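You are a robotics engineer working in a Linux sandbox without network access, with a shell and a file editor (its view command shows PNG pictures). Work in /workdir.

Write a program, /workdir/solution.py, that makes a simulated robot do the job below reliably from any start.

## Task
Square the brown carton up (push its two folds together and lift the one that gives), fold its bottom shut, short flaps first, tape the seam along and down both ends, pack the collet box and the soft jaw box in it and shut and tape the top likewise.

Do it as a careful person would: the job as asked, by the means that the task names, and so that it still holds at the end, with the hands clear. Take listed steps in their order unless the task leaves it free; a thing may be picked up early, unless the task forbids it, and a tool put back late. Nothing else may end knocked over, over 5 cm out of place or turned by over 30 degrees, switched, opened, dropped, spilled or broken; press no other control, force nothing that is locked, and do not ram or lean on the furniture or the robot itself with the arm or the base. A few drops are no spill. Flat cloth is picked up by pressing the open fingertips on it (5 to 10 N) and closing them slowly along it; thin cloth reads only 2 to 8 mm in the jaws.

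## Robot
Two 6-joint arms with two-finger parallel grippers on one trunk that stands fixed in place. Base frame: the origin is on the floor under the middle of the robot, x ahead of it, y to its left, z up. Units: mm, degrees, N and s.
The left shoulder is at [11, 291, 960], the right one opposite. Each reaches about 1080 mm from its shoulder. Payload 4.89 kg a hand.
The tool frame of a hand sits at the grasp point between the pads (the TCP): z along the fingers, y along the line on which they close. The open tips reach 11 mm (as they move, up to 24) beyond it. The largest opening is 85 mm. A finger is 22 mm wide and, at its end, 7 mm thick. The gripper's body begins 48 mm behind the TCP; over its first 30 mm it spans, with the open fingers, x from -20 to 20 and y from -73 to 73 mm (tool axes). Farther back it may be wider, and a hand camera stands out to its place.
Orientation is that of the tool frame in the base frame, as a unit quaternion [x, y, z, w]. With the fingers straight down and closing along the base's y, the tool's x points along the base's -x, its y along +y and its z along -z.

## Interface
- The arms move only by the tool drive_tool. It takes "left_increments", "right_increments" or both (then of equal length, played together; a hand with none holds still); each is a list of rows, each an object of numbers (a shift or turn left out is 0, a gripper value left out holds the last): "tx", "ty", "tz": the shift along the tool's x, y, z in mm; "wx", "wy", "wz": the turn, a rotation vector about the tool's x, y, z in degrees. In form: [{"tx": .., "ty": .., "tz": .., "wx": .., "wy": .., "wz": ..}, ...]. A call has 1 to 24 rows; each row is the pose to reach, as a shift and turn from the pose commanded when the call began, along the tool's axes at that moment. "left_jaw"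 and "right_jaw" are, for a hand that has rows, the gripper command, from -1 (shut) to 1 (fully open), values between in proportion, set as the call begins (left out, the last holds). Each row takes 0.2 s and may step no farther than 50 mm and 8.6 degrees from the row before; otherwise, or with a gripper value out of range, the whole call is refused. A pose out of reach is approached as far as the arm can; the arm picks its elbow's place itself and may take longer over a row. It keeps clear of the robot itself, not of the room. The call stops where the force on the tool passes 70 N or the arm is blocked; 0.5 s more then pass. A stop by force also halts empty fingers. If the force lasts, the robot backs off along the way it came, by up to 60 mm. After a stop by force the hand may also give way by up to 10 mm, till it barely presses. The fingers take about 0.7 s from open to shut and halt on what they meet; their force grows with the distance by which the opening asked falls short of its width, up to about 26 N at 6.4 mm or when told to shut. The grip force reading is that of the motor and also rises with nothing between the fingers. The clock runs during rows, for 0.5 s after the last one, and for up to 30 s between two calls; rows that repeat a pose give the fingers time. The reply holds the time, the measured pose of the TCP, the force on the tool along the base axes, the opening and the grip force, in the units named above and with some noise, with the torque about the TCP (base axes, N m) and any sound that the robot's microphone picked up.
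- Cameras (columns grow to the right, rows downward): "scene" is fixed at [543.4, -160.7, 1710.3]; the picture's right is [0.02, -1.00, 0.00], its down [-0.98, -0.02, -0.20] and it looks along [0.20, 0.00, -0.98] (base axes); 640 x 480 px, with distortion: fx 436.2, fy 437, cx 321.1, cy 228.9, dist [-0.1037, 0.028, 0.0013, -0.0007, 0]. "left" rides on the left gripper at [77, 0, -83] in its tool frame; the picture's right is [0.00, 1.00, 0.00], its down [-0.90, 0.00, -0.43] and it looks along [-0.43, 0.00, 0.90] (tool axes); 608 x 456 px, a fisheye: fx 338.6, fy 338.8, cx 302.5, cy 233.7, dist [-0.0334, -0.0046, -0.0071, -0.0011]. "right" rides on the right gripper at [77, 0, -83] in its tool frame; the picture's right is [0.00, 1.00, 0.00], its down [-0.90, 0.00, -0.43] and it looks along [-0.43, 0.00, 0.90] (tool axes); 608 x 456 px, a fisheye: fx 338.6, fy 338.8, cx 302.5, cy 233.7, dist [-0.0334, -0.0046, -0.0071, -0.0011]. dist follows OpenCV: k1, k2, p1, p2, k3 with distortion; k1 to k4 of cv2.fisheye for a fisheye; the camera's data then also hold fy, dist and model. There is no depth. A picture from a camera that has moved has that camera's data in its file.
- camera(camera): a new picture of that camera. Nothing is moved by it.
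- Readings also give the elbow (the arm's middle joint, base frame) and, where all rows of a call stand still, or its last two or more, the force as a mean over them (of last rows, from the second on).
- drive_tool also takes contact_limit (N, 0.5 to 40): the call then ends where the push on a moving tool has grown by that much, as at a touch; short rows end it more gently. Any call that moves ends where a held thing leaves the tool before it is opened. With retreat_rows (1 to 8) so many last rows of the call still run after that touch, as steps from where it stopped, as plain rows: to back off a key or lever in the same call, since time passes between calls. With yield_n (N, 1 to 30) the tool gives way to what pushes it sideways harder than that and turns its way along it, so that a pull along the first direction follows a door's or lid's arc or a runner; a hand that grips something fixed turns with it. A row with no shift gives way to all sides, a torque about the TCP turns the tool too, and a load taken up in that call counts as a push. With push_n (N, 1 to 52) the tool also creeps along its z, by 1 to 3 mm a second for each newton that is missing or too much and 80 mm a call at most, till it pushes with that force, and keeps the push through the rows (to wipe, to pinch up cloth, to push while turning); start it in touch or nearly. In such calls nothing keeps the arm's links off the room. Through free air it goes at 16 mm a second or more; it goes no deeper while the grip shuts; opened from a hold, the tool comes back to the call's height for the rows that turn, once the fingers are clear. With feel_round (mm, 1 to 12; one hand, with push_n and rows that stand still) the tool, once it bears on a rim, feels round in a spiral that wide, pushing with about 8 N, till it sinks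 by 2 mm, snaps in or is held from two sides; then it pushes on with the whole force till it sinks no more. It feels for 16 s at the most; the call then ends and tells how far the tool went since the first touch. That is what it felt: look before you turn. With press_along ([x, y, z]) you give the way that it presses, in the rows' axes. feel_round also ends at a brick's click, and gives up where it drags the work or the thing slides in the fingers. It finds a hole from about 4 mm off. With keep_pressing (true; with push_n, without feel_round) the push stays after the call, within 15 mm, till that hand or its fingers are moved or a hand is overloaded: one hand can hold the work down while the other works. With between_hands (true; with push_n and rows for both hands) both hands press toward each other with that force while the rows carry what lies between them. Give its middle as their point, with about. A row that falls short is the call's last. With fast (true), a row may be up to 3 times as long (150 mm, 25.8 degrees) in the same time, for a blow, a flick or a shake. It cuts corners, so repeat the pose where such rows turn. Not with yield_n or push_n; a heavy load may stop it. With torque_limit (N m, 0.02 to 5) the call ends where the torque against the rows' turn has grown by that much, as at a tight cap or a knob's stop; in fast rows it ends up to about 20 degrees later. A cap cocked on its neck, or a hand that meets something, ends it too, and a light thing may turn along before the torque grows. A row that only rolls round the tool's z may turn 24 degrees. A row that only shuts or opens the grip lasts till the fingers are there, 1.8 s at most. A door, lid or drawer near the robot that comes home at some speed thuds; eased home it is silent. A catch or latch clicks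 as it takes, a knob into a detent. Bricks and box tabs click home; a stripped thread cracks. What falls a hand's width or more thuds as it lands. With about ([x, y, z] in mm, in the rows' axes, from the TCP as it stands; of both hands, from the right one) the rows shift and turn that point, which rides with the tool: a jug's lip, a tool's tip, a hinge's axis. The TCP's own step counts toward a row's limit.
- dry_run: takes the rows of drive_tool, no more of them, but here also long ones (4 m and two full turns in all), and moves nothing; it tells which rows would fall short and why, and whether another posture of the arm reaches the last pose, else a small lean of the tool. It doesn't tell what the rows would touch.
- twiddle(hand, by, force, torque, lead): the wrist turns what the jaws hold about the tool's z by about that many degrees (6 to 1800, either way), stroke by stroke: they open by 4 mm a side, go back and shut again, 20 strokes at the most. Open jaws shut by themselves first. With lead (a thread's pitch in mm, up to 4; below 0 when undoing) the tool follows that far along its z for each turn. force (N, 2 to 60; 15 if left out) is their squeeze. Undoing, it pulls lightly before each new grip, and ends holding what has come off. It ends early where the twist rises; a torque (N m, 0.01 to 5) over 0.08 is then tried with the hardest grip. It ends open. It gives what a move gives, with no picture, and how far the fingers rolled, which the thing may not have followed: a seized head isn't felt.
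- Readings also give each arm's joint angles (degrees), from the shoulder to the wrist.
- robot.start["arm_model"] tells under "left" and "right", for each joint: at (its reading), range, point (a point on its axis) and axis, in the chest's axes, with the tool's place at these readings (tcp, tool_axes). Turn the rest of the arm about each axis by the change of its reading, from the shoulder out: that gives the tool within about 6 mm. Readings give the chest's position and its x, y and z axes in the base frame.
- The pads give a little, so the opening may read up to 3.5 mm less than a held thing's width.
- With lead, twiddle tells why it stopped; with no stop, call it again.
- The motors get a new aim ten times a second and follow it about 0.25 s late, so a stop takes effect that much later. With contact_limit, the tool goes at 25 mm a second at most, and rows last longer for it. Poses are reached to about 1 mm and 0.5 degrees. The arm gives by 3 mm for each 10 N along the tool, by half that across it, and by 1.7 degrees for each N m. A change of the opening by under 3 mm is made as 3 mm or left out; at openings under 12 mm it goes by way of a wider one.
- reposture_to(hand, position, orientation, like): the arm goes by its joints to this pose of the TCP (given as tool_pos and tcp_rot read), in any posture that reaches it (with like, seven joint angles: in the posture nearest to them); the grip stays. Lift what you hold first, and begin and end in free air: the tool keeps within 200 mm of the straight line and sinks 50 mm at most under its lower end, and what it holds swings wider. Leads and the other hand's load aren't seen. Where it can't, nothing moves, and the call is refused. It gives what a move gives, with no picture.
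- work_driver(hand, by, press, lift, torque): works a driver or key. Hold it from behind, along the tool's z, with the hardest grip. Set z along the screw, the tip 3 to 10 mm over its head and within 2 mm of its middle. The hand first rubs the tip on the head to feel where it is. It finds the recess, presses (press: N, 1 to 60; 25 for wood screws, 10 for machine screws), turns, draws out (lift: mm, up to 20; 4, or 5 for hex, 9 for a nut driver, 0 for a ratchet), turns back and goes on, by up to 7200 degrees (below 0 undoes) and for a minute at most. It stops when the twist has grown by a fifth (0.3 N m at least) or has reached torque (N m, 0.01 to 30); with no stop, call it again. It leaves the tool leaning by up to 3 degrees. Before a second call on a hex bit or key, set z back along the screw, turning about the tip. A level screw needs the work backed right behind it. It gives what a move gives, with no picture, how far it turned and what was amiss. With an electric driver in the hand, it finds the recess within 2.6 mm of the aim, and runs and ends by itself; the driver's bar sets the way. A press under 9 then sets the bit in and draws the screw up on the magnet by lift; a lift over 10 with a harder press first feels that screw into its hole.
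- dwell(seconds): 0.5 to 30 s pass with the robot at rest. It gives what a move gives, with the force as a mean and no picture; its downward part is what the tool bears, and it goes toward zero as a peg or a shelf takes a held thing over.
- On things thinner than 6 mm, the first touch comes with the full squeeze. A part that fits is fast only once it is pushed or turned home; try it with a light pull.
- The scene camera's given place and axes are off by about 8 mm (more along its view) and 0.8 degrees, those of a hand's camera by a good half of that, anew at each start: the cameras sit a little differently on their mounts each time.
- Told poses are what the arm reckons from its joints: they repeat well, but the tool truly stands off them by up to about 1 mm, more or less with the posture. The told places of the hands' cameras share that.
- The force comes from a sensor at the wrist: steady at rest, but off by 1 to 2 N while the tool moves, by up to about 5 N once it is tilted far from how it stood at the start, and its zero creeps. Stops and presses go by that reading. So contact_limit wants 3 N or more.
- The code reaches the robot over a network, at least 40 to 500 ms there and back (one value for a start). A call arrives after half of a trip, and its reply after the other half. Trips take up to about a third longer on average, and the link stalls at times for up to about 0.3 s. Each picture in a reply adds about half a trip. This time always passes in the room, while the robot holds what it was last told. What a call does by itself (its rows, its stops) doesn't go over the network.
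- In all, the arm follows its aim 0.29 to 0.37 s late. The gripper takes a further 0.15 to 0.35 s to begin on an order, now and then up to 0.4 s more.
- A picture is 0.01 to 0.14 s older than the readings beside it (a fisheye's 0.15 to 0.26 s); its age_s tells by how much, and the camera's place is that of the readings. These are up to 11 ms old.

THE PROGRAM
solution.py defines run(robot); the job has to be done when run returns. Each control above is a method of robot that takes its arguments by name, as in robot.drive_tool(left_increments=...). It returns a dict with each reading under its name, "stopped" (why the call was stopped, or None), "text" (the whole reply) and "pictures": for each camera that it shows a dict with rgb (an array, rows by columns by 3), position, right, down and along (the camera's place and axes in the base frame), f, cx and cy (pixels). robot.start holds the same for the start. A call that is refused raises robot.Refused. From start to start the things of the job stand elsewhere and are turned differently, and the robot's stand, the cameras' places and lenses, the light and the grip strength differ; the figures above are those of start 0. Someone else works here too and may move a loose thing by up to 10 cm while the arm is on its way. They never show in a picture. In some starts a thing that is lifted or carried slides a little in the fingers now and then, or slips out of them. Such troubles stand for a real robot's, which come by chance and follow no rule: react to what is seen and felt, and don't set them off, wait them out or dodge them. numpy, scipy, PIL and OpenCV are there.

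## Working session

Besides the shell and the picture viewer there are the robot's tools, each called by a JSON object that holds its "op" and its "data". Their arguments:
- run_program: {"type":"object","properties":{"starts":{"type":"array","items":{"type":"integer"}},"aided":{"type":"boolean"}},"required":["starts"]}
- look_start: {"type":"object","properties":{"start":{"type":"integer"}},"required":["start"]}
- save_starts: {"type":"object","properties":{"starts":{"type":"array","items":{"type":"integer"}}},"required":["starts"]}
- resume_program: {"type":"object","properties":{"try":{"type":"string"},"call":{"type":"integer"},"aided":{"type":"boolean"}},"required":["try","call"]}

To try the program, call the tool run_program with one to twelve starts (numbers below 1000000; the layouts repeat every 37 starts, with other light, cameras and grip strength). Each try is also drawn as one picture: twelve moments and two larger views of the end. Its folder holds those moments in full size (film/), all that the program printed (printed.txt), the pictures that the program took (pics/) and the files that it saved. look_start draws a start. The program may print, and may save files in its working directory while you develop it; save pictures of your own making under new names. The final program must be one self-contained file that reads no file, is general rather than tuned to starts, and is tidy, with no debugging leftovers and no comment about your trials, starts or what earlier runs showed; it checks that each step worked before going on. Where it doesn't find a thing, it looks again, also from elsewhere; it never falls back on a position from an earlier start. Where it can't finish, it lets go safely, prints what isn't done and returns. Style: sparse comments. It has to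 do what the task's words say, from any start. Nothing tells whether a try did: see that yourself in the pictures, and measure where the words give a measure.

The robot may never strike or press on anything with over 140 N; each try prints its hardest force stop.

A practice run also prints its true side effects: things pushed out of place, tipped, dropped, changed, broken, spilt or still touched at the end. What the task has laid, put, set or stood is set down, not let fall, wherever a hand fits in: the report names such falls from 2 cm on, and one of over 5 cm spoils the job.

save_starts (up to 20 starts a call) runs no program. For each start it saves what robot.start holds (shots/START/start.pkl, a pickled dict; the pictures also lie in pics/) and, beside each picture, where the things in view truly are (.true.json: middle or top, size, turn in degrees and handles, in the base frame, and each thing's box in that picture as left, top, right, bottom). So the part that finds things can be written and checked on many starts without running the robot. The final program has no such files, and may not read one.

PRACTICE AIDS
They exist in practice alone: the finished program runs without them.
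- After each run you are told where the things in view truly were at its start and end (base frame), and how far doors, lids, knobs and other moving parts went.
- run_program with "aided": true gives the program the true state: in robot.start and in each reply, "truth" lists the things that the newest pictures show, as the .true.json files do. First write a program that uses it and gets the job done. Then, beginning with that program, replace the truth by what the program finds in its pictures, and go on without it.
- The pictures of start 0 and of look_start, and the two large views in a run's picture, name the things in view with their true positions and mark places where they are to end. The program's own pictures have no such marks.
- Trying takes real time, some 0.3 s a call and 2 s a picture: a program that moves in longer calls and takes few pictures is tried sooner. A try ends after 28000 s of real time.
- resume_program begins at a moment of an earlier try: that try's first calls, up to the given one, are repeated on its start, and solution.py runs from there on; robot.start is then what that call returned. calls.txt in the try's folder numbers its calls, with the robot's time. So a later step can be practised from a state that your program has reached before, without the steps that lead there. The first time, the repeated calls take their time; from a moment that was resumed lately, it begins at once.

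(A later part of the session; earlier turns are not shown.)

View /workdir/tmp/ver0.png

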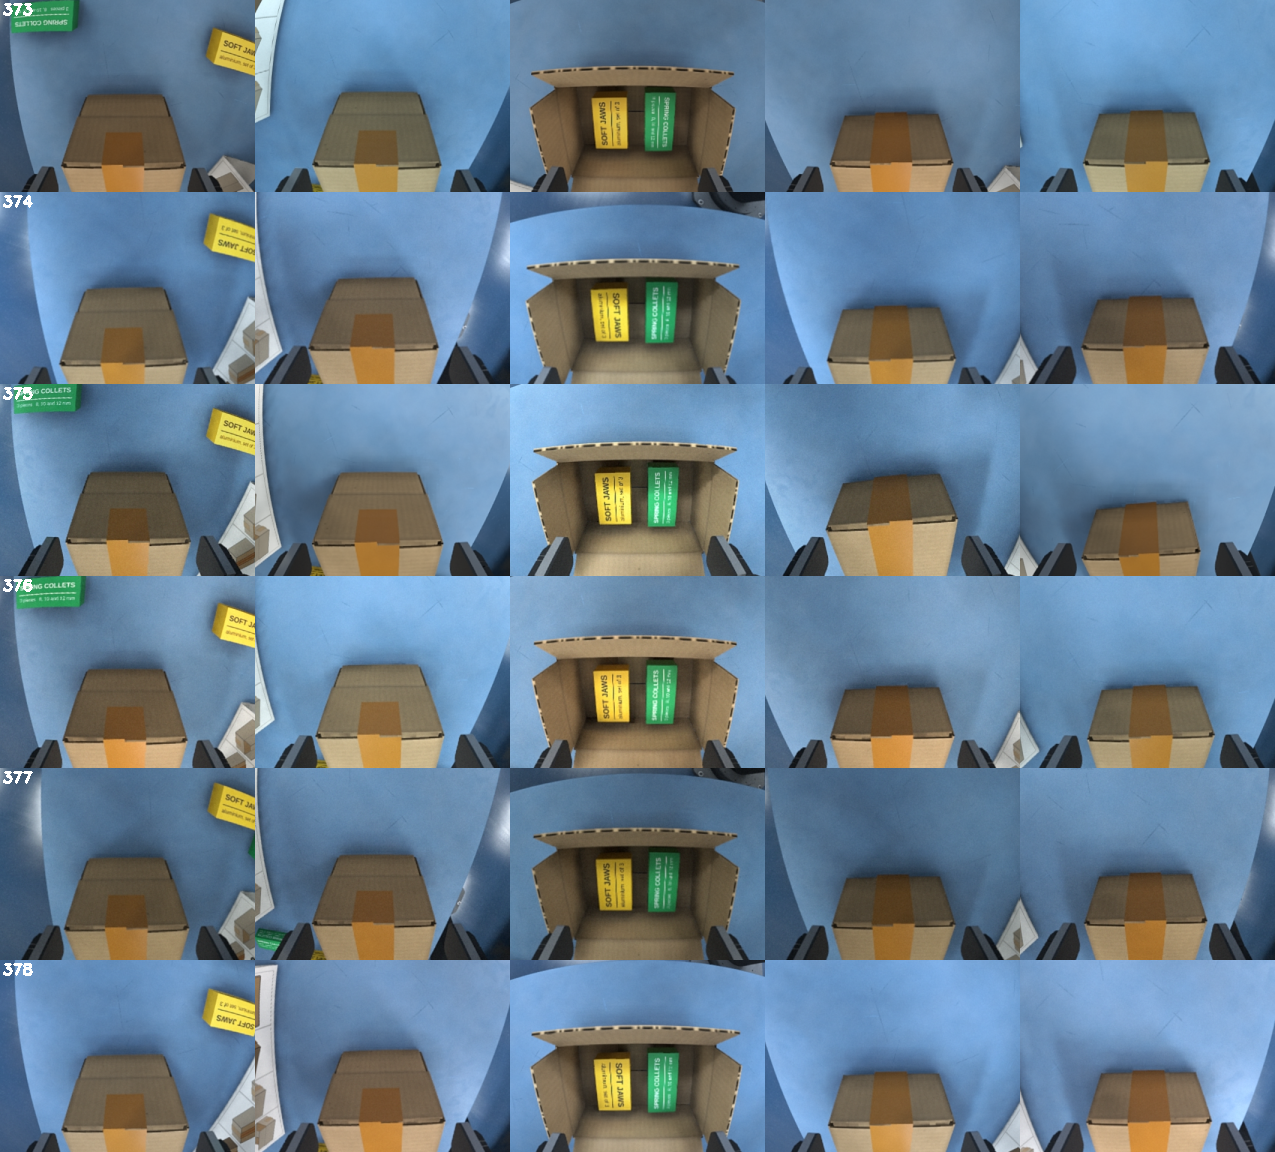

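View /workdir/tmp/ver1.png

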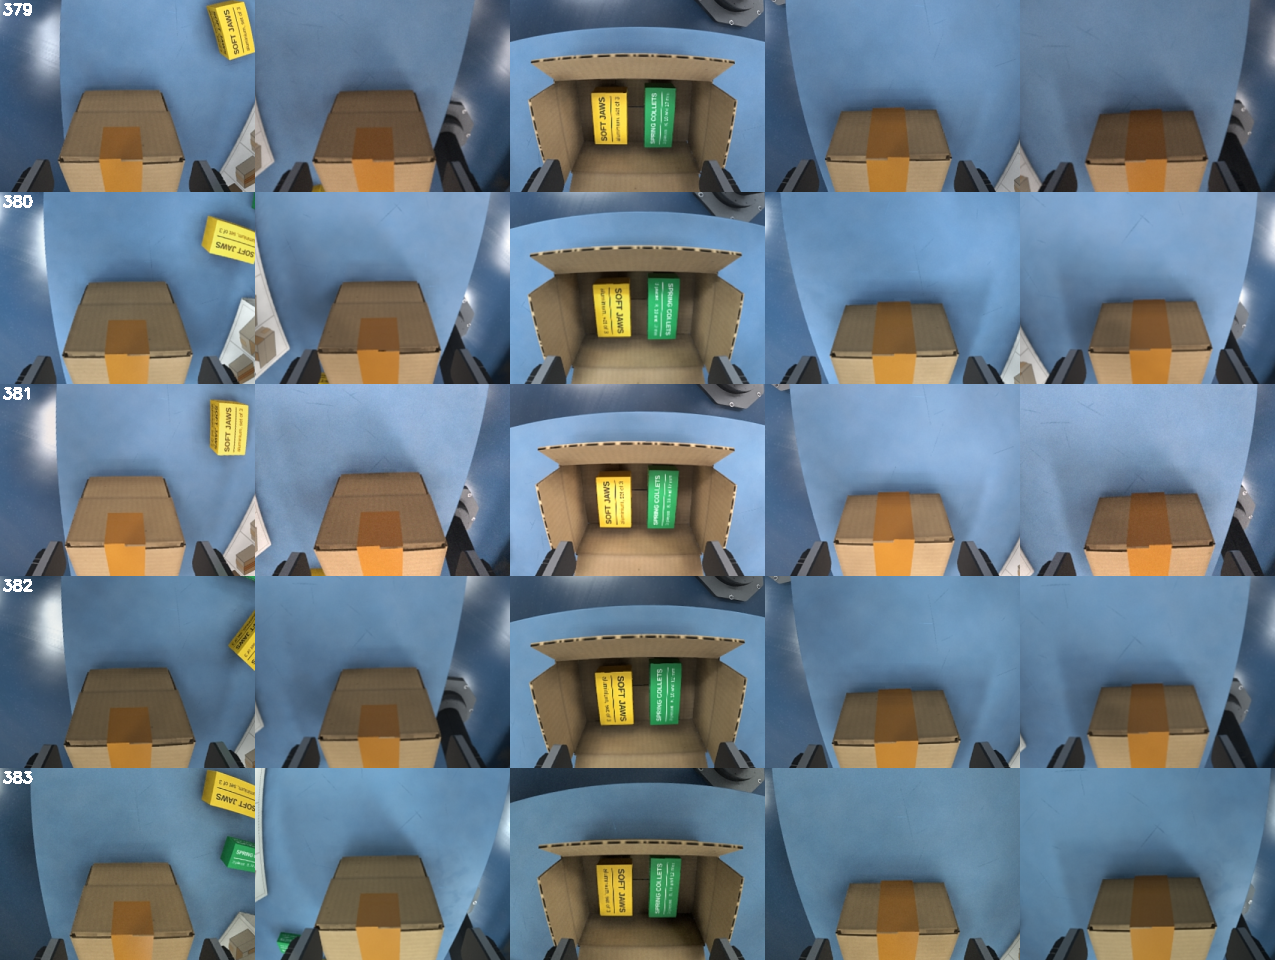

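View /workdir/tmp/a.png

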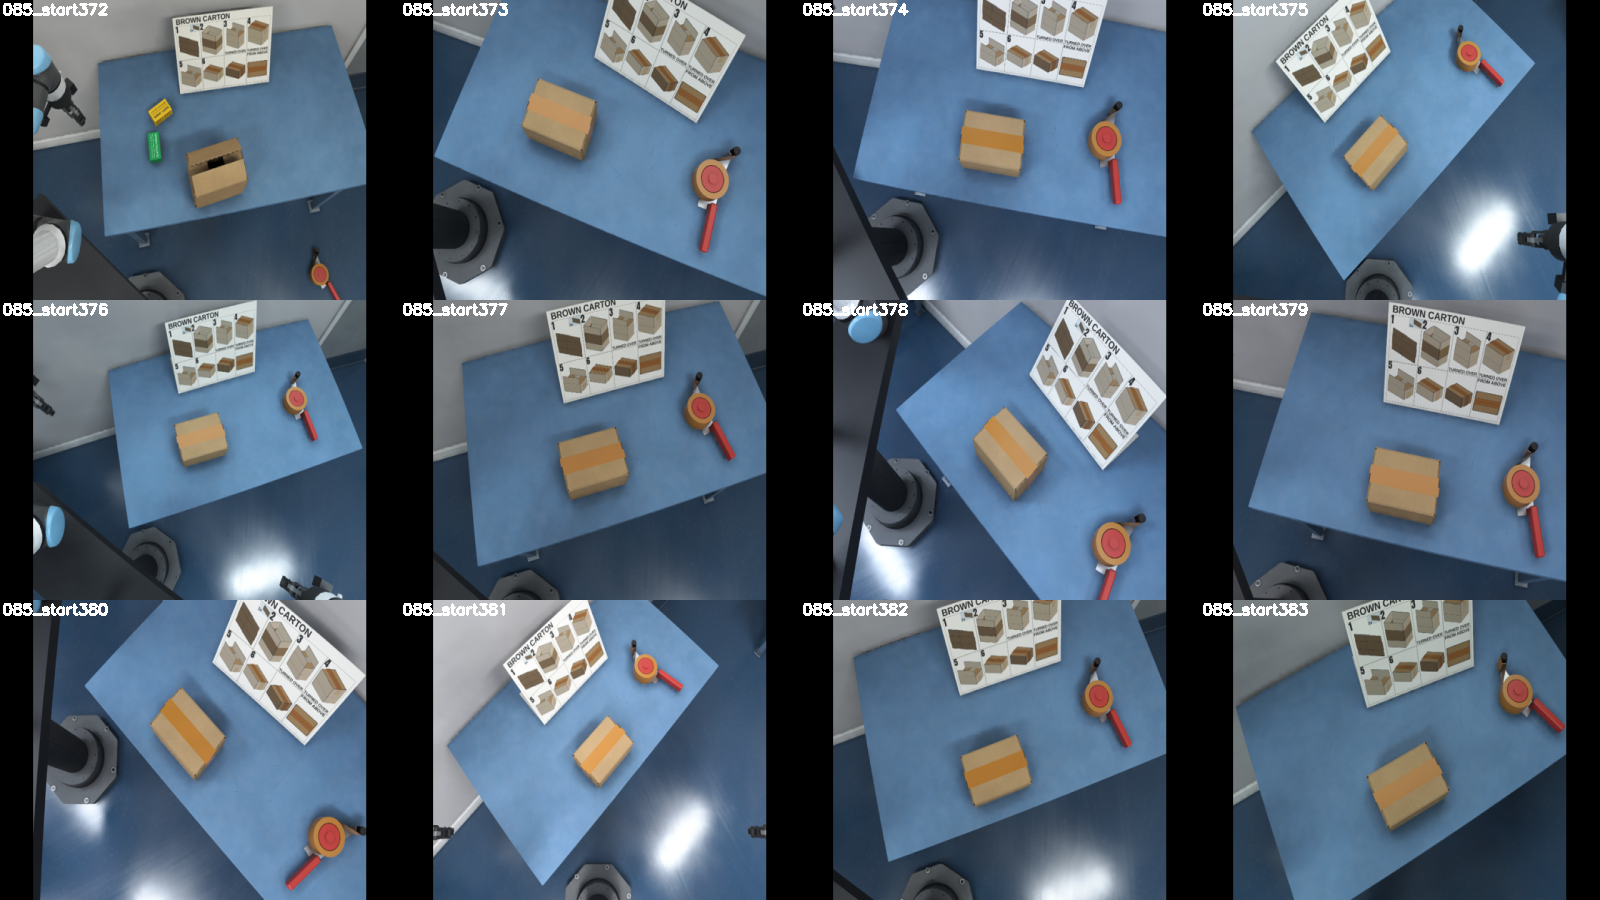

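```bash
cd /workdir; sed -n 1,620p solution.py
```

```text
import re
from contextlib import suppress
from itertools import product, takewhile
from typing import NamedTuple

import numpy as np
import cv2
from scipy.spatial.transform import Rotation

UP = np.array([0., 0., 1.])
HANDS = ('left', 'right')
SIDES = {'left': -1, 'right': 1}
TIP = 23.5          # shut fingertips beyond the TCP
HAND_OUTLINE = np.array([[98, 0, -105], [-56, 0, -100], [0, 73, -60], [0, -73, -60]])


class Trouble(Exception):
    pass


# ---------------------------------------------------------------- geometry

def unit(v):
    v = np.asarray(v, float)
    return v / np.linalg.norm(v)


def cosd(a):
    return np.cos(np.radians(a))


def sind(a):
    return np.sin(np.radians(a))


def heading(yaw):
    return np.array([cosd(yaw), sind(yaw), 0.])


def wrap(angle, period=360):
    return (angle + period / 2) % period - period / 2


def turn(axis, angle):
    return Rotation.from_rotvec(unit(axis) * np.radians(angle)).as_matrix()


def axes(z, x):
    z = unit(z)
    x = unit(x - z * (x @ z))
    return np.column_stack([x, np.cross(z, x), z])


def leaning(side, lean):
    """Tool axes with the wrist leaning toward `side` and the camera on that side."""
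    return axes(-UP * cosd(lean) - side * sind(lean), side * cosd(lean) - UP * sind(lean))


def placed(point, R, offset):
    """The pose that puts the tool point `offset` at `point`."""
    return np.asarray(point, float) - R @ np.asarray(offset, float), R


def located(pose, point):
    return pose[0] + pose[1] @ np.asarray(point, float)


def toward(start, goal, most):
    return start + (goal - start) * min(1., most / (np.linalg.norm(goal - start) + 1e-9))


def shifted(pose, by):
    return pose[0] + by, pose[1]


def compose(A, B):
    return A[0] + A[1] @ B[0], A[1] @ B[1]


def inverse(A):
    return -A[1].T @ A[0], A[1].T


def backed(pose, by):
    return pose[0] - pose[1][:, 2] * by, pose[1]


def angle_between(A, B):
    return np.degrees(Rotation.from_matrix(A.T @ B).magnitude())


# ---------------------------------------------------------------- kinematics

MIRROR = np.diag([1., -1., 1.])
SHOULDER = np.array([60., -420., 960.])
UPPER, FORE, SIDE, WRIST, HAND = 425., 392., 134., 100., 242.
LIMITS = np.array([[-170, 170], [-95, 112], [2, 164], [-66, 273], [0, 170], [-175, 175]], float)


def solve(hand, pose):
    """Joint angles, the stretch from shoulder to wrist, and the places of the wrist's joints."""
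    p, R = pose
    if hand == 'left':
        p, R = MIRROR @ p, MIRROR @ R @ MIRROR
    z = R[:, 2]
    w = p - HAND * z - SHOULDER
    q1 = np.arctan2(w[1], w[0]) - np.arcsin(min(1., SIDE / np.hypot(w[0], w[1])))
    out = np.array([np.cos(q1), np.sin(q1), 0.])
    side = np.cross(UP, out)
    link = unit(np.cross(z, side) + 1e-9)
    w1 = w - WRIST * link
    stretch = np.hypot(w1 @ out, w1[2])
    q3 = np.arccos(np.clip((stretch ** 2 - UPPER ** 2 - FORE ** 2) / (2 * UPPER * FORE), -1, 1))
    q2 = np.arctan2(w1 @ out, w1[2]) - np.arctan2(FORE * np.sin(q3), UPPER + FORE * np.cos(q3))
    q4 = q2 + q3 + np.pi / 2 - np.arctan2(link @ out, link[2])
    q5 = np.arccos(np.clip(z @ side, -1, 1))
    q6 = np.arctan2(R[:, 0] @ np.cross(link, z), -R[:, 0] @ link)
    q = np.degrees([q1, q2, q3, q4, q5, q6])
    q[3] = wrap(q[3] - 103.5) + 103.5
    points = SHOULDER + np.array([w1 - 127 * side, w1, w])
    return q, stretch, points @ MIRROR if hand == 'left' else points


def tool_axes(hand, q):
    out = heading(q[0])
    side = np.cross(UP, out)
    pitch = q[1] + q[2] + 90 - q[3]
    link = out * sind(pitch) + UP * cosd(pitch)
    z = cosd(q[4]) * side + sind(q[4]) * np.cross(side, link)
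    R = axes(z, -cosd(q[5]) * link + sind(q[5]) * np.cross(link, z))
    return MIRROR @ R @ MIRROR if hand == 'left' else R


def slack(hand, pose):
    """Positive where the arm reaches the pose; about degrees or mm to spare."""
    q, stretch, _ = solve(hand, pose)
    return min((q - LIMITS[:, 0]).min(), (LIMITS[:, 1] - q).min(), q[4] - 8, UPPER + FORE - 2 - stretch)


def from_shoulder(point):
    return np.linalg.norm(point[:2] - SHOULDER[:2])


def joint_travel(hand, start, goal):
    return np.abs(solve(hand, goal)[0] - solve(hand, start)[0]).max()


def raised(hand, pose, height):
    """The pose taken up to a height, and drawn toward the shoulder if it is out of reach there."""
    p = pose[0] + UP * max(0., height - pose[0][2])
    inward = unit((SHOULDER * [1, SIDES[hand], 1] - p) * [1, 1, 0])
    options = [(p + inward * back, pose[1]) for back in range(0, int(p[2] - pose[0][2]) + 1, 10)]
    return next((option for option in options if slack(hand, option) > 5), options[0])


def swing(hand, start, goal):
    """A straight path whose turn follows the joints, so that none passes its end."""
    qa, qb = solve(hand, start)[0], solve(hand, goal)[0]
    n = int(max(np.abs(qb - qa)[3:].max() / 12, angle_between(start[1], goal[1]) / 12)) + 1
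    return [(start[0] + (goal[0] - start[0]) * s, tool_axes(hand, qa + (qb - qa) * s))
            for s in np.arange(1, n) / n] + [goal]


# ---------------------------------------------------------------- the arms

class Arms:
    def __init__(self, robot):
        self.robot = robot
        self.read = dict(robot.start)
        self.aim = {h: self.pose(h) for h in HANDS}
        self.zero = {h: np.zeros(3) for h in HANDS}
        self.heard = ''

    def pose(self, hand):
        return (np.array(self.read[hand + '_tool_pos'], float),
                Rotation.from_quat(self.read[hand + '_tcp_rot']).as_matrix())

    def force(self, hand):
        return np.array(self.read[hand + '_force'], float) - self.zero[hand]

    def width(self, hand):
        return float(self.read[hand + '_width'])

    def wait(self, seconds=.5):
        self.read.update(self.robot.dwell(seconds=seconds))

    def tare(self, *hands):
        self.wait()
        for h in hands:
            self.zero[h] = np.array(self.read[h + '_force'], float)

    def picture(self, camera):
        self.read.update(self.robot.camera(camera=camera))
        return self.read['pictures'][camera]

    def rows(self, paths, step, twist):
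        at = dict(self.aim)
        rows = {h: [] for h in paths}
        for i in range(max(len(p) for p in paths.values())):
            to = {h: p[min(i, len(p) - 1)] for h, p in paths.items()}
            n = max(max(np.linalg.norm(to[h][0] - at[h][0]) / step, angle_between(at[h][1], to[h][1]) / twist)
                    for h in paths)
            n = int(n - 1e-6) + 1
            for h in paths:
                spin = Rotation.from_matrix(at[h][1].T @ to[h][1]).as_rotvec()
                rows[h] += [(at[h][0] + (to[h][0] - at[h][0]) * s, at[h][1] @ Rotation.from_rotvec(spin * s).as_matrix())
                            for s in np.arange(1, n + 1) / n]
                at[h] = to[h]
        return rows

    def move(self, left=None, right=None, step=30., twist=7., jaws=None, carrying=(), **options):
        """Drives through poses; jaws are openings in mm. False if a touch, or the loss of what is carried, ended it."""
        paths = {h: p if isinstance(p, list) else [p] for h, p in zip(HANDS, (left, right)) if p is not None}
        rows = self.rows(paths, step, twist)
        while any(rows.values()):
            call = dict(options)
            for h in rows:
                p0, R0 = self.aim[h]
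                call[h + '_increments'] = [
                    dict(zip(('tx', 'ty', 'tz', 'wx', 'wy', 'wz'), map(float, [
                        *(R0.T @ (p - p0)), *Rotation.from_matrix(R0.T @ R).as_rotvec(degrees=True)])))
                    for p, R in rows[h][:24]]
                if jaws and h in jaws:
                    call[h + '_jaw'] = float(np.clip(jaws[h] / 42.5 - 1, -1, 1))
            reply = self.robot.drive_tool(**call)
            self.read.update(reply)
            self.heard += ' ' + (reply.get('heard') or '')
            if reply['stopped']:
                self.settle(*HANDS)
                lost = 'left the tool' in reply['stopped']
                if 'as much as was asked' in reply['stopped'] or lost and any(h + ' hand' in reply['stopped'] for h in carrying):
                    return False
                if not lost:
                    raise Trouble('a move was stopped')
                done = max(int(re.search(r'row (\d+)', reply['stopped']).group(1)) - 1, 0)
                rows = self.rows({h: rows[h][done:] for h in rows}, step, twist)
                continue
            for h in rows:
                self.aim[h], rows[h] = rows[h][:24][-1], rows[h][24:]
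                if any(key.startswith(h + ' hand') for key in reply):
                    miss = np.linalg.norm(self.pose(h)[0] - self.aim[h][0]) + angle_between(self.pose(h)[1], self.aim[h][1])
                    if miss > 10:
                        self.settle(h)
                        raise Trouble(f'the {h} arm fell short')
        return True

    def settle(self, *hands):
        self.aim.update({h: self.pose(h) for h in hands})

    def grip(self, rows=3, **jaws):
        self.move(jaws=jaws, **{h: [self.aim[h]] * rows for h in jaws})

    def lift(self, hand, by, **options):
        self.move(**{hand: raised(hand, self.aim[hand], self.aim[hand][0][2] + by)}, **options)

    def travel(self, height, jaws=None, carrying=(), **goals):
        """Up to `height`, across and down to the goals."""
        paths = {}
        self.settle(*goals)
        for h, goal in goals.items():
            a, b = raised(h, self.aim[h], height), raised(h, goal, height)
            paths[h] = a, swing(h, a, b), goal
        n = max(len(p[1]) for p in paths.values())
        paths = {h: [a] + [mid[(i * len(mid)) // n] for i in range(n)] + [goal] for h, (a, mid, goal) in paths.items()}
        return self.move(jaws=jaws, step=45., twist=8., carrying=carrying, **paths)

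    def come_down(self, height, jaws, **goals):
        """Travels to above the goals and lowers the hands gently."""
        self.travel(height, jaws, **{h: raised(h, goal, height) for h, goal in goals.items()})
        if not self.move(step=5, contact_limit=8, **goals):
            raise Trouble('a hand met something on its way down')
        self.tare(*goals)


# ---------------------------------------------------------------- pictures

TABLE, TABLE_DEPTH = 740., 700.
TABLE_COLOUR = np.array([104., 142., 177.])
COLOURS = {     # ranges of hue from, hue to, saturation from, saturation to
    'table': [(185, 240, .17, 1)], 'card': [(12, 50, .17, .56)], 'brown': [(12, 45, .17, 1), (45, 50, .17, .5)],
    'yellow': [(42, 100, .5, 1), (52, 100, .22, 1)], 'green': [(115, 180, .25, 1)],
    'red': [(-25, 12, .35, 1)], 'warm': [(-25, 47, .25, 1)]}


class View:
    """A picture, balanced on the table's colour, and its camera."""

    def __init__(self, name, picture, mounts):
        self.name, self.data, self.mounts = name, picture, mounts
        self.size = picture['rgb'].shape[1::-1]
        self.rgb = picture['rgb'].astype(np.float32) / 255
        patch = self.sample(self.rgb, level_grid(np.array([650., 0., TABLE]), np.eye(3), 450, 450, 10))
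        hue, saturation, value = cv2.split(cv2.cvtColor(patch, cv2.COLOR_RGB2HSV))
        blue = (hue > 180) & (hue < 240) & (saturation > .17)
        if blue.sum() > 40:
            blue &= value > .75 * np.percentile(value[blue], 85)
            self.rgb *= (TABLE_COLOUR / 255 / np.median(patch[blue], axis=0)).astype(np.float32)
        self.hsv = cv2.cvtColor(cv2.GaussianBlur(self.rgb, (0, 0), .6), cv2.COLOR_RGB2HSV)

    def frame(self):
        told = np.column_stack([self.data[k] for k in ('right', 'down', 'along')])
        mount = self.mounts[self.name]
        return self.data['position'] + told @ mount[:3], told @ Rotation.from_rotvec(mount[3:], degrees=True).as_matrix()

    def project(self, points):
        eye, R = self.frame()
        x, y, z = np.moveaxis((points - eye) @ R, -1, 0)
        c, k = self.data, self.data['dist']
        if c['model'] == 'fisheye':
            r = np.hypot(x, y) + 1e-9
            t = np.arctan2(r, z)
            t2 = np.minimum(t, 1.2) ** 2
            s = t * (1 + t2 * (k[0] + t2 * (k[1] + t2 * (k[2] + t2 * k[3])))) / r
            x, y = x * s, y * s
        else:
            x, y = x / np.maximum(z, 1.), y / np.maximum(z, 1.)
            r2 = np.minimum(x * x + y * y, 1.8)
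            s = 1 + r2 * (k[0] + r2 * (k[1] + r2 * k[4]))
            x, y = (x * s + 2 * k[2] * x * y + k[3] * (r2 + 2 * x * x),
                    y * s + k[2] * (r2 + 2 * y * y) + 2 * k[3] * x * y)
        return np.stack([c['f'] * x + c['cx'], c['fy'] * y + c['cy']], -1)

    def shows(self, points):
        q = self.project(points)
        return ((q > 2) & (q < np.array(self.size) - 3)).all(-1)

    def mask(self, colour):
        hue, saturation, value = cv2.split(self.hsv)
        within = [((hue - first) % 360 <= last - first) & (saturation >= least) & (saturation <= most)
                  for first, last, least, most in COLOURS[colour]]
        return (np.any(within, axis=0) & (value > (.3 if colour == 'table' else .16))).astype(np.float32)

    def sample(self, image, points):
        return pixels(image, self.project(points))


def pixels(image, q):
    q = q.astype(np.float32)
    flat = q.reshape(1, -1, 2) if q.ndim == 2 else q
    return cv2.remap(image, flat, None, cv2.INTER_LINEAR).reshape(q.shape[:-1] + image.shape[2:])


def level_grid(centre, R, half_x, half_y, step):
    x, y = np.meshgrid(np.arange(-half_x, half_x + 1e-6, step), np.arange(-half_y, half_y + 1e-6, step))
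    return centre + x[..., None] * R[:, 0] + y[..., None] * R[:, 1]


# ---------------------------------------------------------------- fitting shapes made of blocks

def blocks(parts):
    return tuple(np.array(column, float) for column in zip(*parts))


def hits(shape, eye, points):
    centres, Rs, halves = shape
    origin = np.einsum('mi,mij->mj', eye - centres, Rs)
    way = np.einsum('ni,mij->nmj', points - eye, Rs) + 1e-9
    a, b = (-halves - origin) / way, (halves - origin) / way
    return (np.minimum(a, b).max(-1) < np.maximum(a, b).min(-1)).any(-1)


def on_blocks(shape, index, local):
    centres, Rs, halves = shape
    return centres[index] + np.einsum('nij,nj->ni', Rs[index], local * halves[index])


def outline(view, shape, spacing):
    """Points of the blocks' edges on the outline in this view, and the way out of the shape at each."""
    index, local, along = [], [], []
    for i, half in enumerate(shape[2]):
        for k in range(3):
            n = int(2 * half[k] / spacing)
            for s in (np.arange(n) + .5) * 2 / max(n, 1) - 1:
                for corner in ((1, 1), (1, -1), (-1, 1), (-1, -1)):
                    index.append(i)
                    local.append(np.insert(np.array(corner, float), k, s))
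                    along.append(shape[1][i][:, k])
    index, local = np.array(index), np.array(local)
    eye = view.frame()[0]
    points = on_blocks(shape, index, local)
    out = np.cross(along, points - eye)
    out /= np.linalg.norm(out, axis=1, keepdims=True) + 1e-9
    covered = [hits(shape, eye, points + out * d) for d in (-5, -.3, .3, 5)]
    out[covered[2]] *= -1
    keep = (covered[0] == covered[1]) & (covered[2] == covered[3]) & (covered[1] != covered[2]) & view.shows(points)
    return index[keep], local[keep], np.array(along)[keep], out[keep]


def edges_near(view, field, points, along, out, reach):
    """Where the field falls through zero across each edge: pixels, normals, and which were found."""
    q = view.project(points)
    tangent, outward = view.project(points + along) - q, view.project(points + out) - q
    normal = tangent[:, ::-1] * [1, -1] / (np.linalg.norm(tangent, axis=1, keepdims=True) + 1e-9)
    scale = (normal * outward).sum(1)
    normal *= np.sign(scale)[:, None]
    span = max(2., reach * np.median(np.abs(scale)))
    t = np.arange(-span - 4, span + 4.01, .5)
    profile = pixels(field, q[:, None] + t[:, None] * normal[:, None])
    i = np.arange(8, len(t) - 8)
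    falls = ((profile[:, i] > 0) & (profile[:, i + 1] <= 0)
             & (sum(profile[:, i - d] for d in (3, 5, 7)) > 1.5) & (sum(profile[:, i + d] for d in (4, 6, 8)) < -1.5))
    best = i[np.where(falls, np.abs(t[i]), 1e3).argmin(1)]
    before, after = profile[np.arange(len(q)), best], profile[np.arange(len(q)), best + 1]
    shift = t[best] + .5 * before / np.maximum(before - after, 1e-6)
    wrong = (profile[:, len(t) // 2 - 7] < -.5) | (profile[:, len(t) // 2 + 7] > .5)
    return q + shift[:, None] * normal, normal, falls.any(1), wrong


def half_way(view, q, normal):
    """Moves edge pixels to where the colour is half way from inside to outside, which blur does not shift."""
    profile = pixels(view.rgb, q[:, None] + np.arange(-5, 5.01, .5)[:, None] * normal[:, None])
    outer = profile[:, -3:].mean(1, keepdims=True)
    step = profile[:, :3].mean(1, keepdims=True) - outer
    share = np.clip(((profile - outer) * step).sum(-1) / ((step ** 2).sum(-1) + 1e-9), 0, 1)
    return q + np.clip((share - .5).sum(1) / 2, -2, 2)[:, None] * normal


def contrast(view, colour, ground):
    thing = view.mask(colour)
    return cv2.GaussianBlur(thing - (view.mask(ground) if ground else 1 - thing), (0, 0), .8)


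def fit(views, model, guess, spread, colour, ground='table', cameras=(), spacing=10.):
    """Fits model(parameters) to its outline on the table, and with it the mounts of the named cameras.
    Returns the parameters, the count of outline points that agree, and the share that contradict."""
    fields = [contrast(view, colour, ground) for view in views]
    mounts, guess, n = views[0].mounts, np.array(guess, float), len(guess)
    prior = np.concatenate([guess] + [np.zeros(6)] * len(cameras))
    sigma = np.concatenate([spread] + [np.array([4, 4, 5, .5, .5, .5]) * (2 if c == 'scene' else 1) for c in cameras])
    x = np.concatenate([guess] + [mounts[c] for c in cameras])
    found = []

    def misses(y):
        mounts.update({c: y[n + 6 * i:n + 6 * i + 6] for i, c in enumerate(cameras)})
        shape = model(y[:n])
        return np.concatenate([((view.project(on_blocks(shape, index, local)) - q) * normal).sum(1)
                               for view, index, local, q, normal in found])

    for reach, soft in ((24, 8.), (14, 4.), (8, 2.), (4, 1.), (3, .8)):
        shape, found, against = model(x[:n]), [], 0
        for view, field in zip(views, fields):
            index, local, along, out = outline(view, shape, spacing)
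            if len(index):
                q, normal, ok, wrong = edges_near(view, field, on_blocks(shape, index, local), along, out, reach)
                if ground:
                    q = half_way(view, q, normal)
                found.append((view, index[ok], local[ok], q[ok], normal[ok]))
                against += wrong.sum()
        if sum(len(f[1]) for f in found) < 8:
            return guess, 0, 1.
        for _ in range(3):
            r = misses(x)
            J = np.column_stack([(misses(x + d) - r) / .02 for d in np.eye(len(x)) * .02])
            w = .3 / (1 + (r / soft) ** 2)
            x = x - np.linalg.solve(J.T @ (J * w[:, None]) + np.diag(sigma ** -2.), J.T @ (w * r) + (x - prior) / sigma ** 2)
    agree = int((np.abs(misses(x)) < 1.5).sum())
    return x[:n], agree, against / (agree + against + 1e-9)


# ---------------------------------------------------------------- the things

LONG, WIDE, HIGH, BOARD, FLAP = 100., 70., 50.5, 3.5, 70.      # half inside sizes, board, flap length
ON_FLAPS, ON_BOTTOM, ON_SIDE = HIGH + FLAP, HIGH + 2.5, WIDE + BOARD      # heights of the carton's middle
FLOOR = 45.     # the inside floor below the carton's middle
BOXES = {'collet box': ('green', np.array([105., 48., 36.])), 'soft jaw box': ('yellow', np.array([90., 55., 40.]))}


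def level(yaw):
    return turn(UP, yaw)


def carton_blocks(centre, R, corner=90., upper=(0, 0, 0, 0), lower=(0, 0, 0, 0)):
    """R holds the long way, the way across and the tube's axis. Flaps: near, right, far, left."""
    a, b, c = R.T
    slant = a * cosd(corner) + b * sind(corner)
    parts = []
    for i, (along, half, middle) in enumerate(((a, LONG, -slant * WIDE), (slant, WIDE, a * LONG),
                                               (-a, LONG, slant * WIDE), (-slant, WIDE, -a * LONG))):
        out, height = np.cross(along, c), HIGH - 4 * (i % 2)
        middle = centre + middle + out * BOARD / 2
        parts.append((middle, np.column_stack([along, c, out]), (half, height, BOARD / 2)))
        for end, fold in ((c, upper[i]), (-c, lower[i])):
            way = end * cosd(fold) - out * sind(fold)
            parts.append((middle + end * height + way * FLAP / 2, np.column_stack([along, way, np.cross(along, way)]),
                          (half - 3, FLAP / 2, BOARD / 2)))
    return blocks(parts)


def lying_carton(x, y, yaw, corner, **flaps):
    """On a long wall, with the `upper` flaps on the near side."""
    a = heading(yaw)
    centre = np.array([x, y, TABLE + BOARD + WIDE * sind(corner)])
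    return carton_blocks(centre, np.column_stack([a, UP, np.cross(a, UP)]), corner, **flaps)


class Carton(NamedTuple):
    xy: np.ndarray
    yaw: float
    turns: int = 0      # quarter turns since it lay flat
    corner: float = 2.
    upper: tuple = (0, 0, 0, 0)
    lower: tuple = (0, 0, 0, 0)

    @property
    def centre(self):
        return np.array([*self.xy, TABLE + (ON_SIDE, ON_FLAPS, ON_SIDE, ON_BOTTOM)[self.turns]])

    @property
    def top(self):
        return self.centre[2] + (HIGH + FLAP * max(cosd(self.upper).max(), 0) if self.turns % 2 else ON_SIDE)

    @property
    def ways(self):
        """Along it to the right, and across it away from the robot."""
        return heading(self.yaw), heading(self.yaw + 90)

    def turned(self):
        swapped = self._replace(upper=self.lower, lower=self.upper) if self.turns % 2 else self
        return swapped._replace(turns=self.turns + 1)

    def shape(self, p):
        if self.turns % 2:
            return carton_blocks(np.array([*p[:2], self.centre[2]]), level(p[2]), p[3], p[4:], self.lower)
        return lying_carton(*p[:4], upper=p[4:], lower=self.lower)

    def fitted(self, views, spacing=10.):
        p, agree, against = fit(views, self.shape, [*self.xy, self.yaw, self.corner, *self.upper],
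                                [40, 40, 15, 8, 12, 12, 12, 12], 'brown', spacing=spacing)
        return self._replace(xy=p[:2], yaw=p[2], corner=p[3], upper=tuple(p[4:])), agree, against


def box_blocks(x, y, yaw, size, floor):
    return blocks([((x, y, floor + size[2] / 2), level(yaw), size / 2)])


# The gun's frame: x from the handle to the nose, z along the roller, down as it lies.
HUB, PLATE, ROLLER = np.array([36., -9., -24.]), np.array([36., 10., 30.]), np.array([143., 51., 0.])
HUB_RADIUS, ROLL_RADIUS, GRASP = 35.8, 53., np.array([-88., 18., 0.])
RESTS = {       # the ways it can lie: turn about the handle, rise of the nose, height
    'side': (180, 0, 29.), 'wrong side': (0, 0, 27.),
    'roll and tail': (90, 22, 48.), 'roll and roller': (90, -48, 85.), 'roller and tail': (-90, 7, 45.)}


def disc(pose, centre, radius, half_thickness):
    p, R = pose
    return [(p + R @ centre, R @ level(k), (radius, radius * np.tan(np.radians(7.5)), half_thickness))
            for k in range(0, 180, 15)]


def lying_gun(x, y, yaw, rest='side'):
    roll, pitch, height = RESTS[rest]
    return np.array([x, y, TABLE + height]), level(yaw) @ turn([0, -1, 0], pitch) @ turn([1, 0, 0], roll)


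def gun_blocks(pose):
    p, R = pose
    handle, roller = (p + R @ GRASP, R, (62, 10, 15)), (p + R @ ROLLER, R, (11, 11, 24))
    tape = p + R @ [107, 11, 0], R @ level(61), (50, .5, 24)
    return blocks(disc(pose, HUB * [1, 1, 0], ROLL_RADIUS, 24.) + [handle, roller, tape])


# ---------------------------------------------------------------- finding things

CELL = 4.


def overhead(height):
    return level_grid(np.array([760., -40., TABLE + height]), np.eye(3), 680, 760, CELL)


def patches(mask, grid, close, shrink):
    """Outlines in base x, y of the patches of an overhead mask, the largest first."""
    mask = mask.astype(np.uint8)
    for kind, size in ((cv2.MORPH_CLOSE, close), (cv2.MORPH_OPEN, shrink)):
        mask = cv2.morphologyEx(mask, kind, cv2.getStructuringElement(cv2.MORPH_ELLIPSE, (size, size)))
    outlines = [np.float32(c[:, 0] * CELL + grid[0, 0, :2])
                for c in cv2.findContours(mask, cv2.RETR_EXTERNAL, cv2.CHAIN_APPROX_NONE)[0]]
    return sorted(outlines, key=cv2.contourArea, reverse=True)


def rectangles(view, colour, height, least_area):
    """x, y, yaw of the long side, length and width of each patch of a colour."""
    grid = overhead(height)
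    for patch in patches(view.sample(view.mask(colour), grid) > .5, grid, 3, 3)[:4]:
        if cv2.contourArea(patch) > least_area:
            (x, y), (length, width), yaw = cv2.minAreaRect(patch)
            yield (x, y, yaw, length, width) if length > width else (x, y, yaw + 90, width, length)


def flat_carton(p):
    return lying_carton(*p, 2.)


def slot_darkness(view, x, y, yaw):
    """How plainly the slots between the upper flaps show where this pose has them."""
    grid = level_grid(np.array([x, y, TABLE + 12]) + heading(yaw) * (40 - WIDE), level(yaw), 14, 110, 2)
    grid = grid[np.abs(np.arange(-110, 111, 2)) > 60]
    value = view.sample(view.hsv[..., 2], grid)
    return np.mean(np.median(value, axis=1) - value[:, 3:-3].min(1))


def find_flat(view):
    for x, y, yaw, _, _ in rectangles(view, 'card', 10, 35000):
        x, y, yaw = fit([view], flat_carton, [x, y, yaw], [50, 50, 20], 'brown')[0]
        guess = max((x, y, yaw), (x, y, yaw + 180), key=lambda p: slot_darkness(view, *p))
        pose, agree, against = fit([view], flat_carton, guess, [50, 50, 20], 'brown')
        if agree > 30 and against < .45:
            return Carton(pose[:2], wrap(pose[2]))


def find_opened(view):
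    """Roughly where the opened carton stands."""
    return next((np.array(r[:2]) for r in rectangles(view, 'brown', 90, 20000)), None)


def box_inside(view, name, carton):
    """How far along the carton's floor a box lies from the middle, if it shows there."""
    colour, size = BOXES[name]
    grid = level_grid(carton.centre + UP * (size[2] - FLOOR), level(carton.yaw), LONG, WIDE, 2)
    seen = view.sample(view.mask(colour), grid) > .5
```

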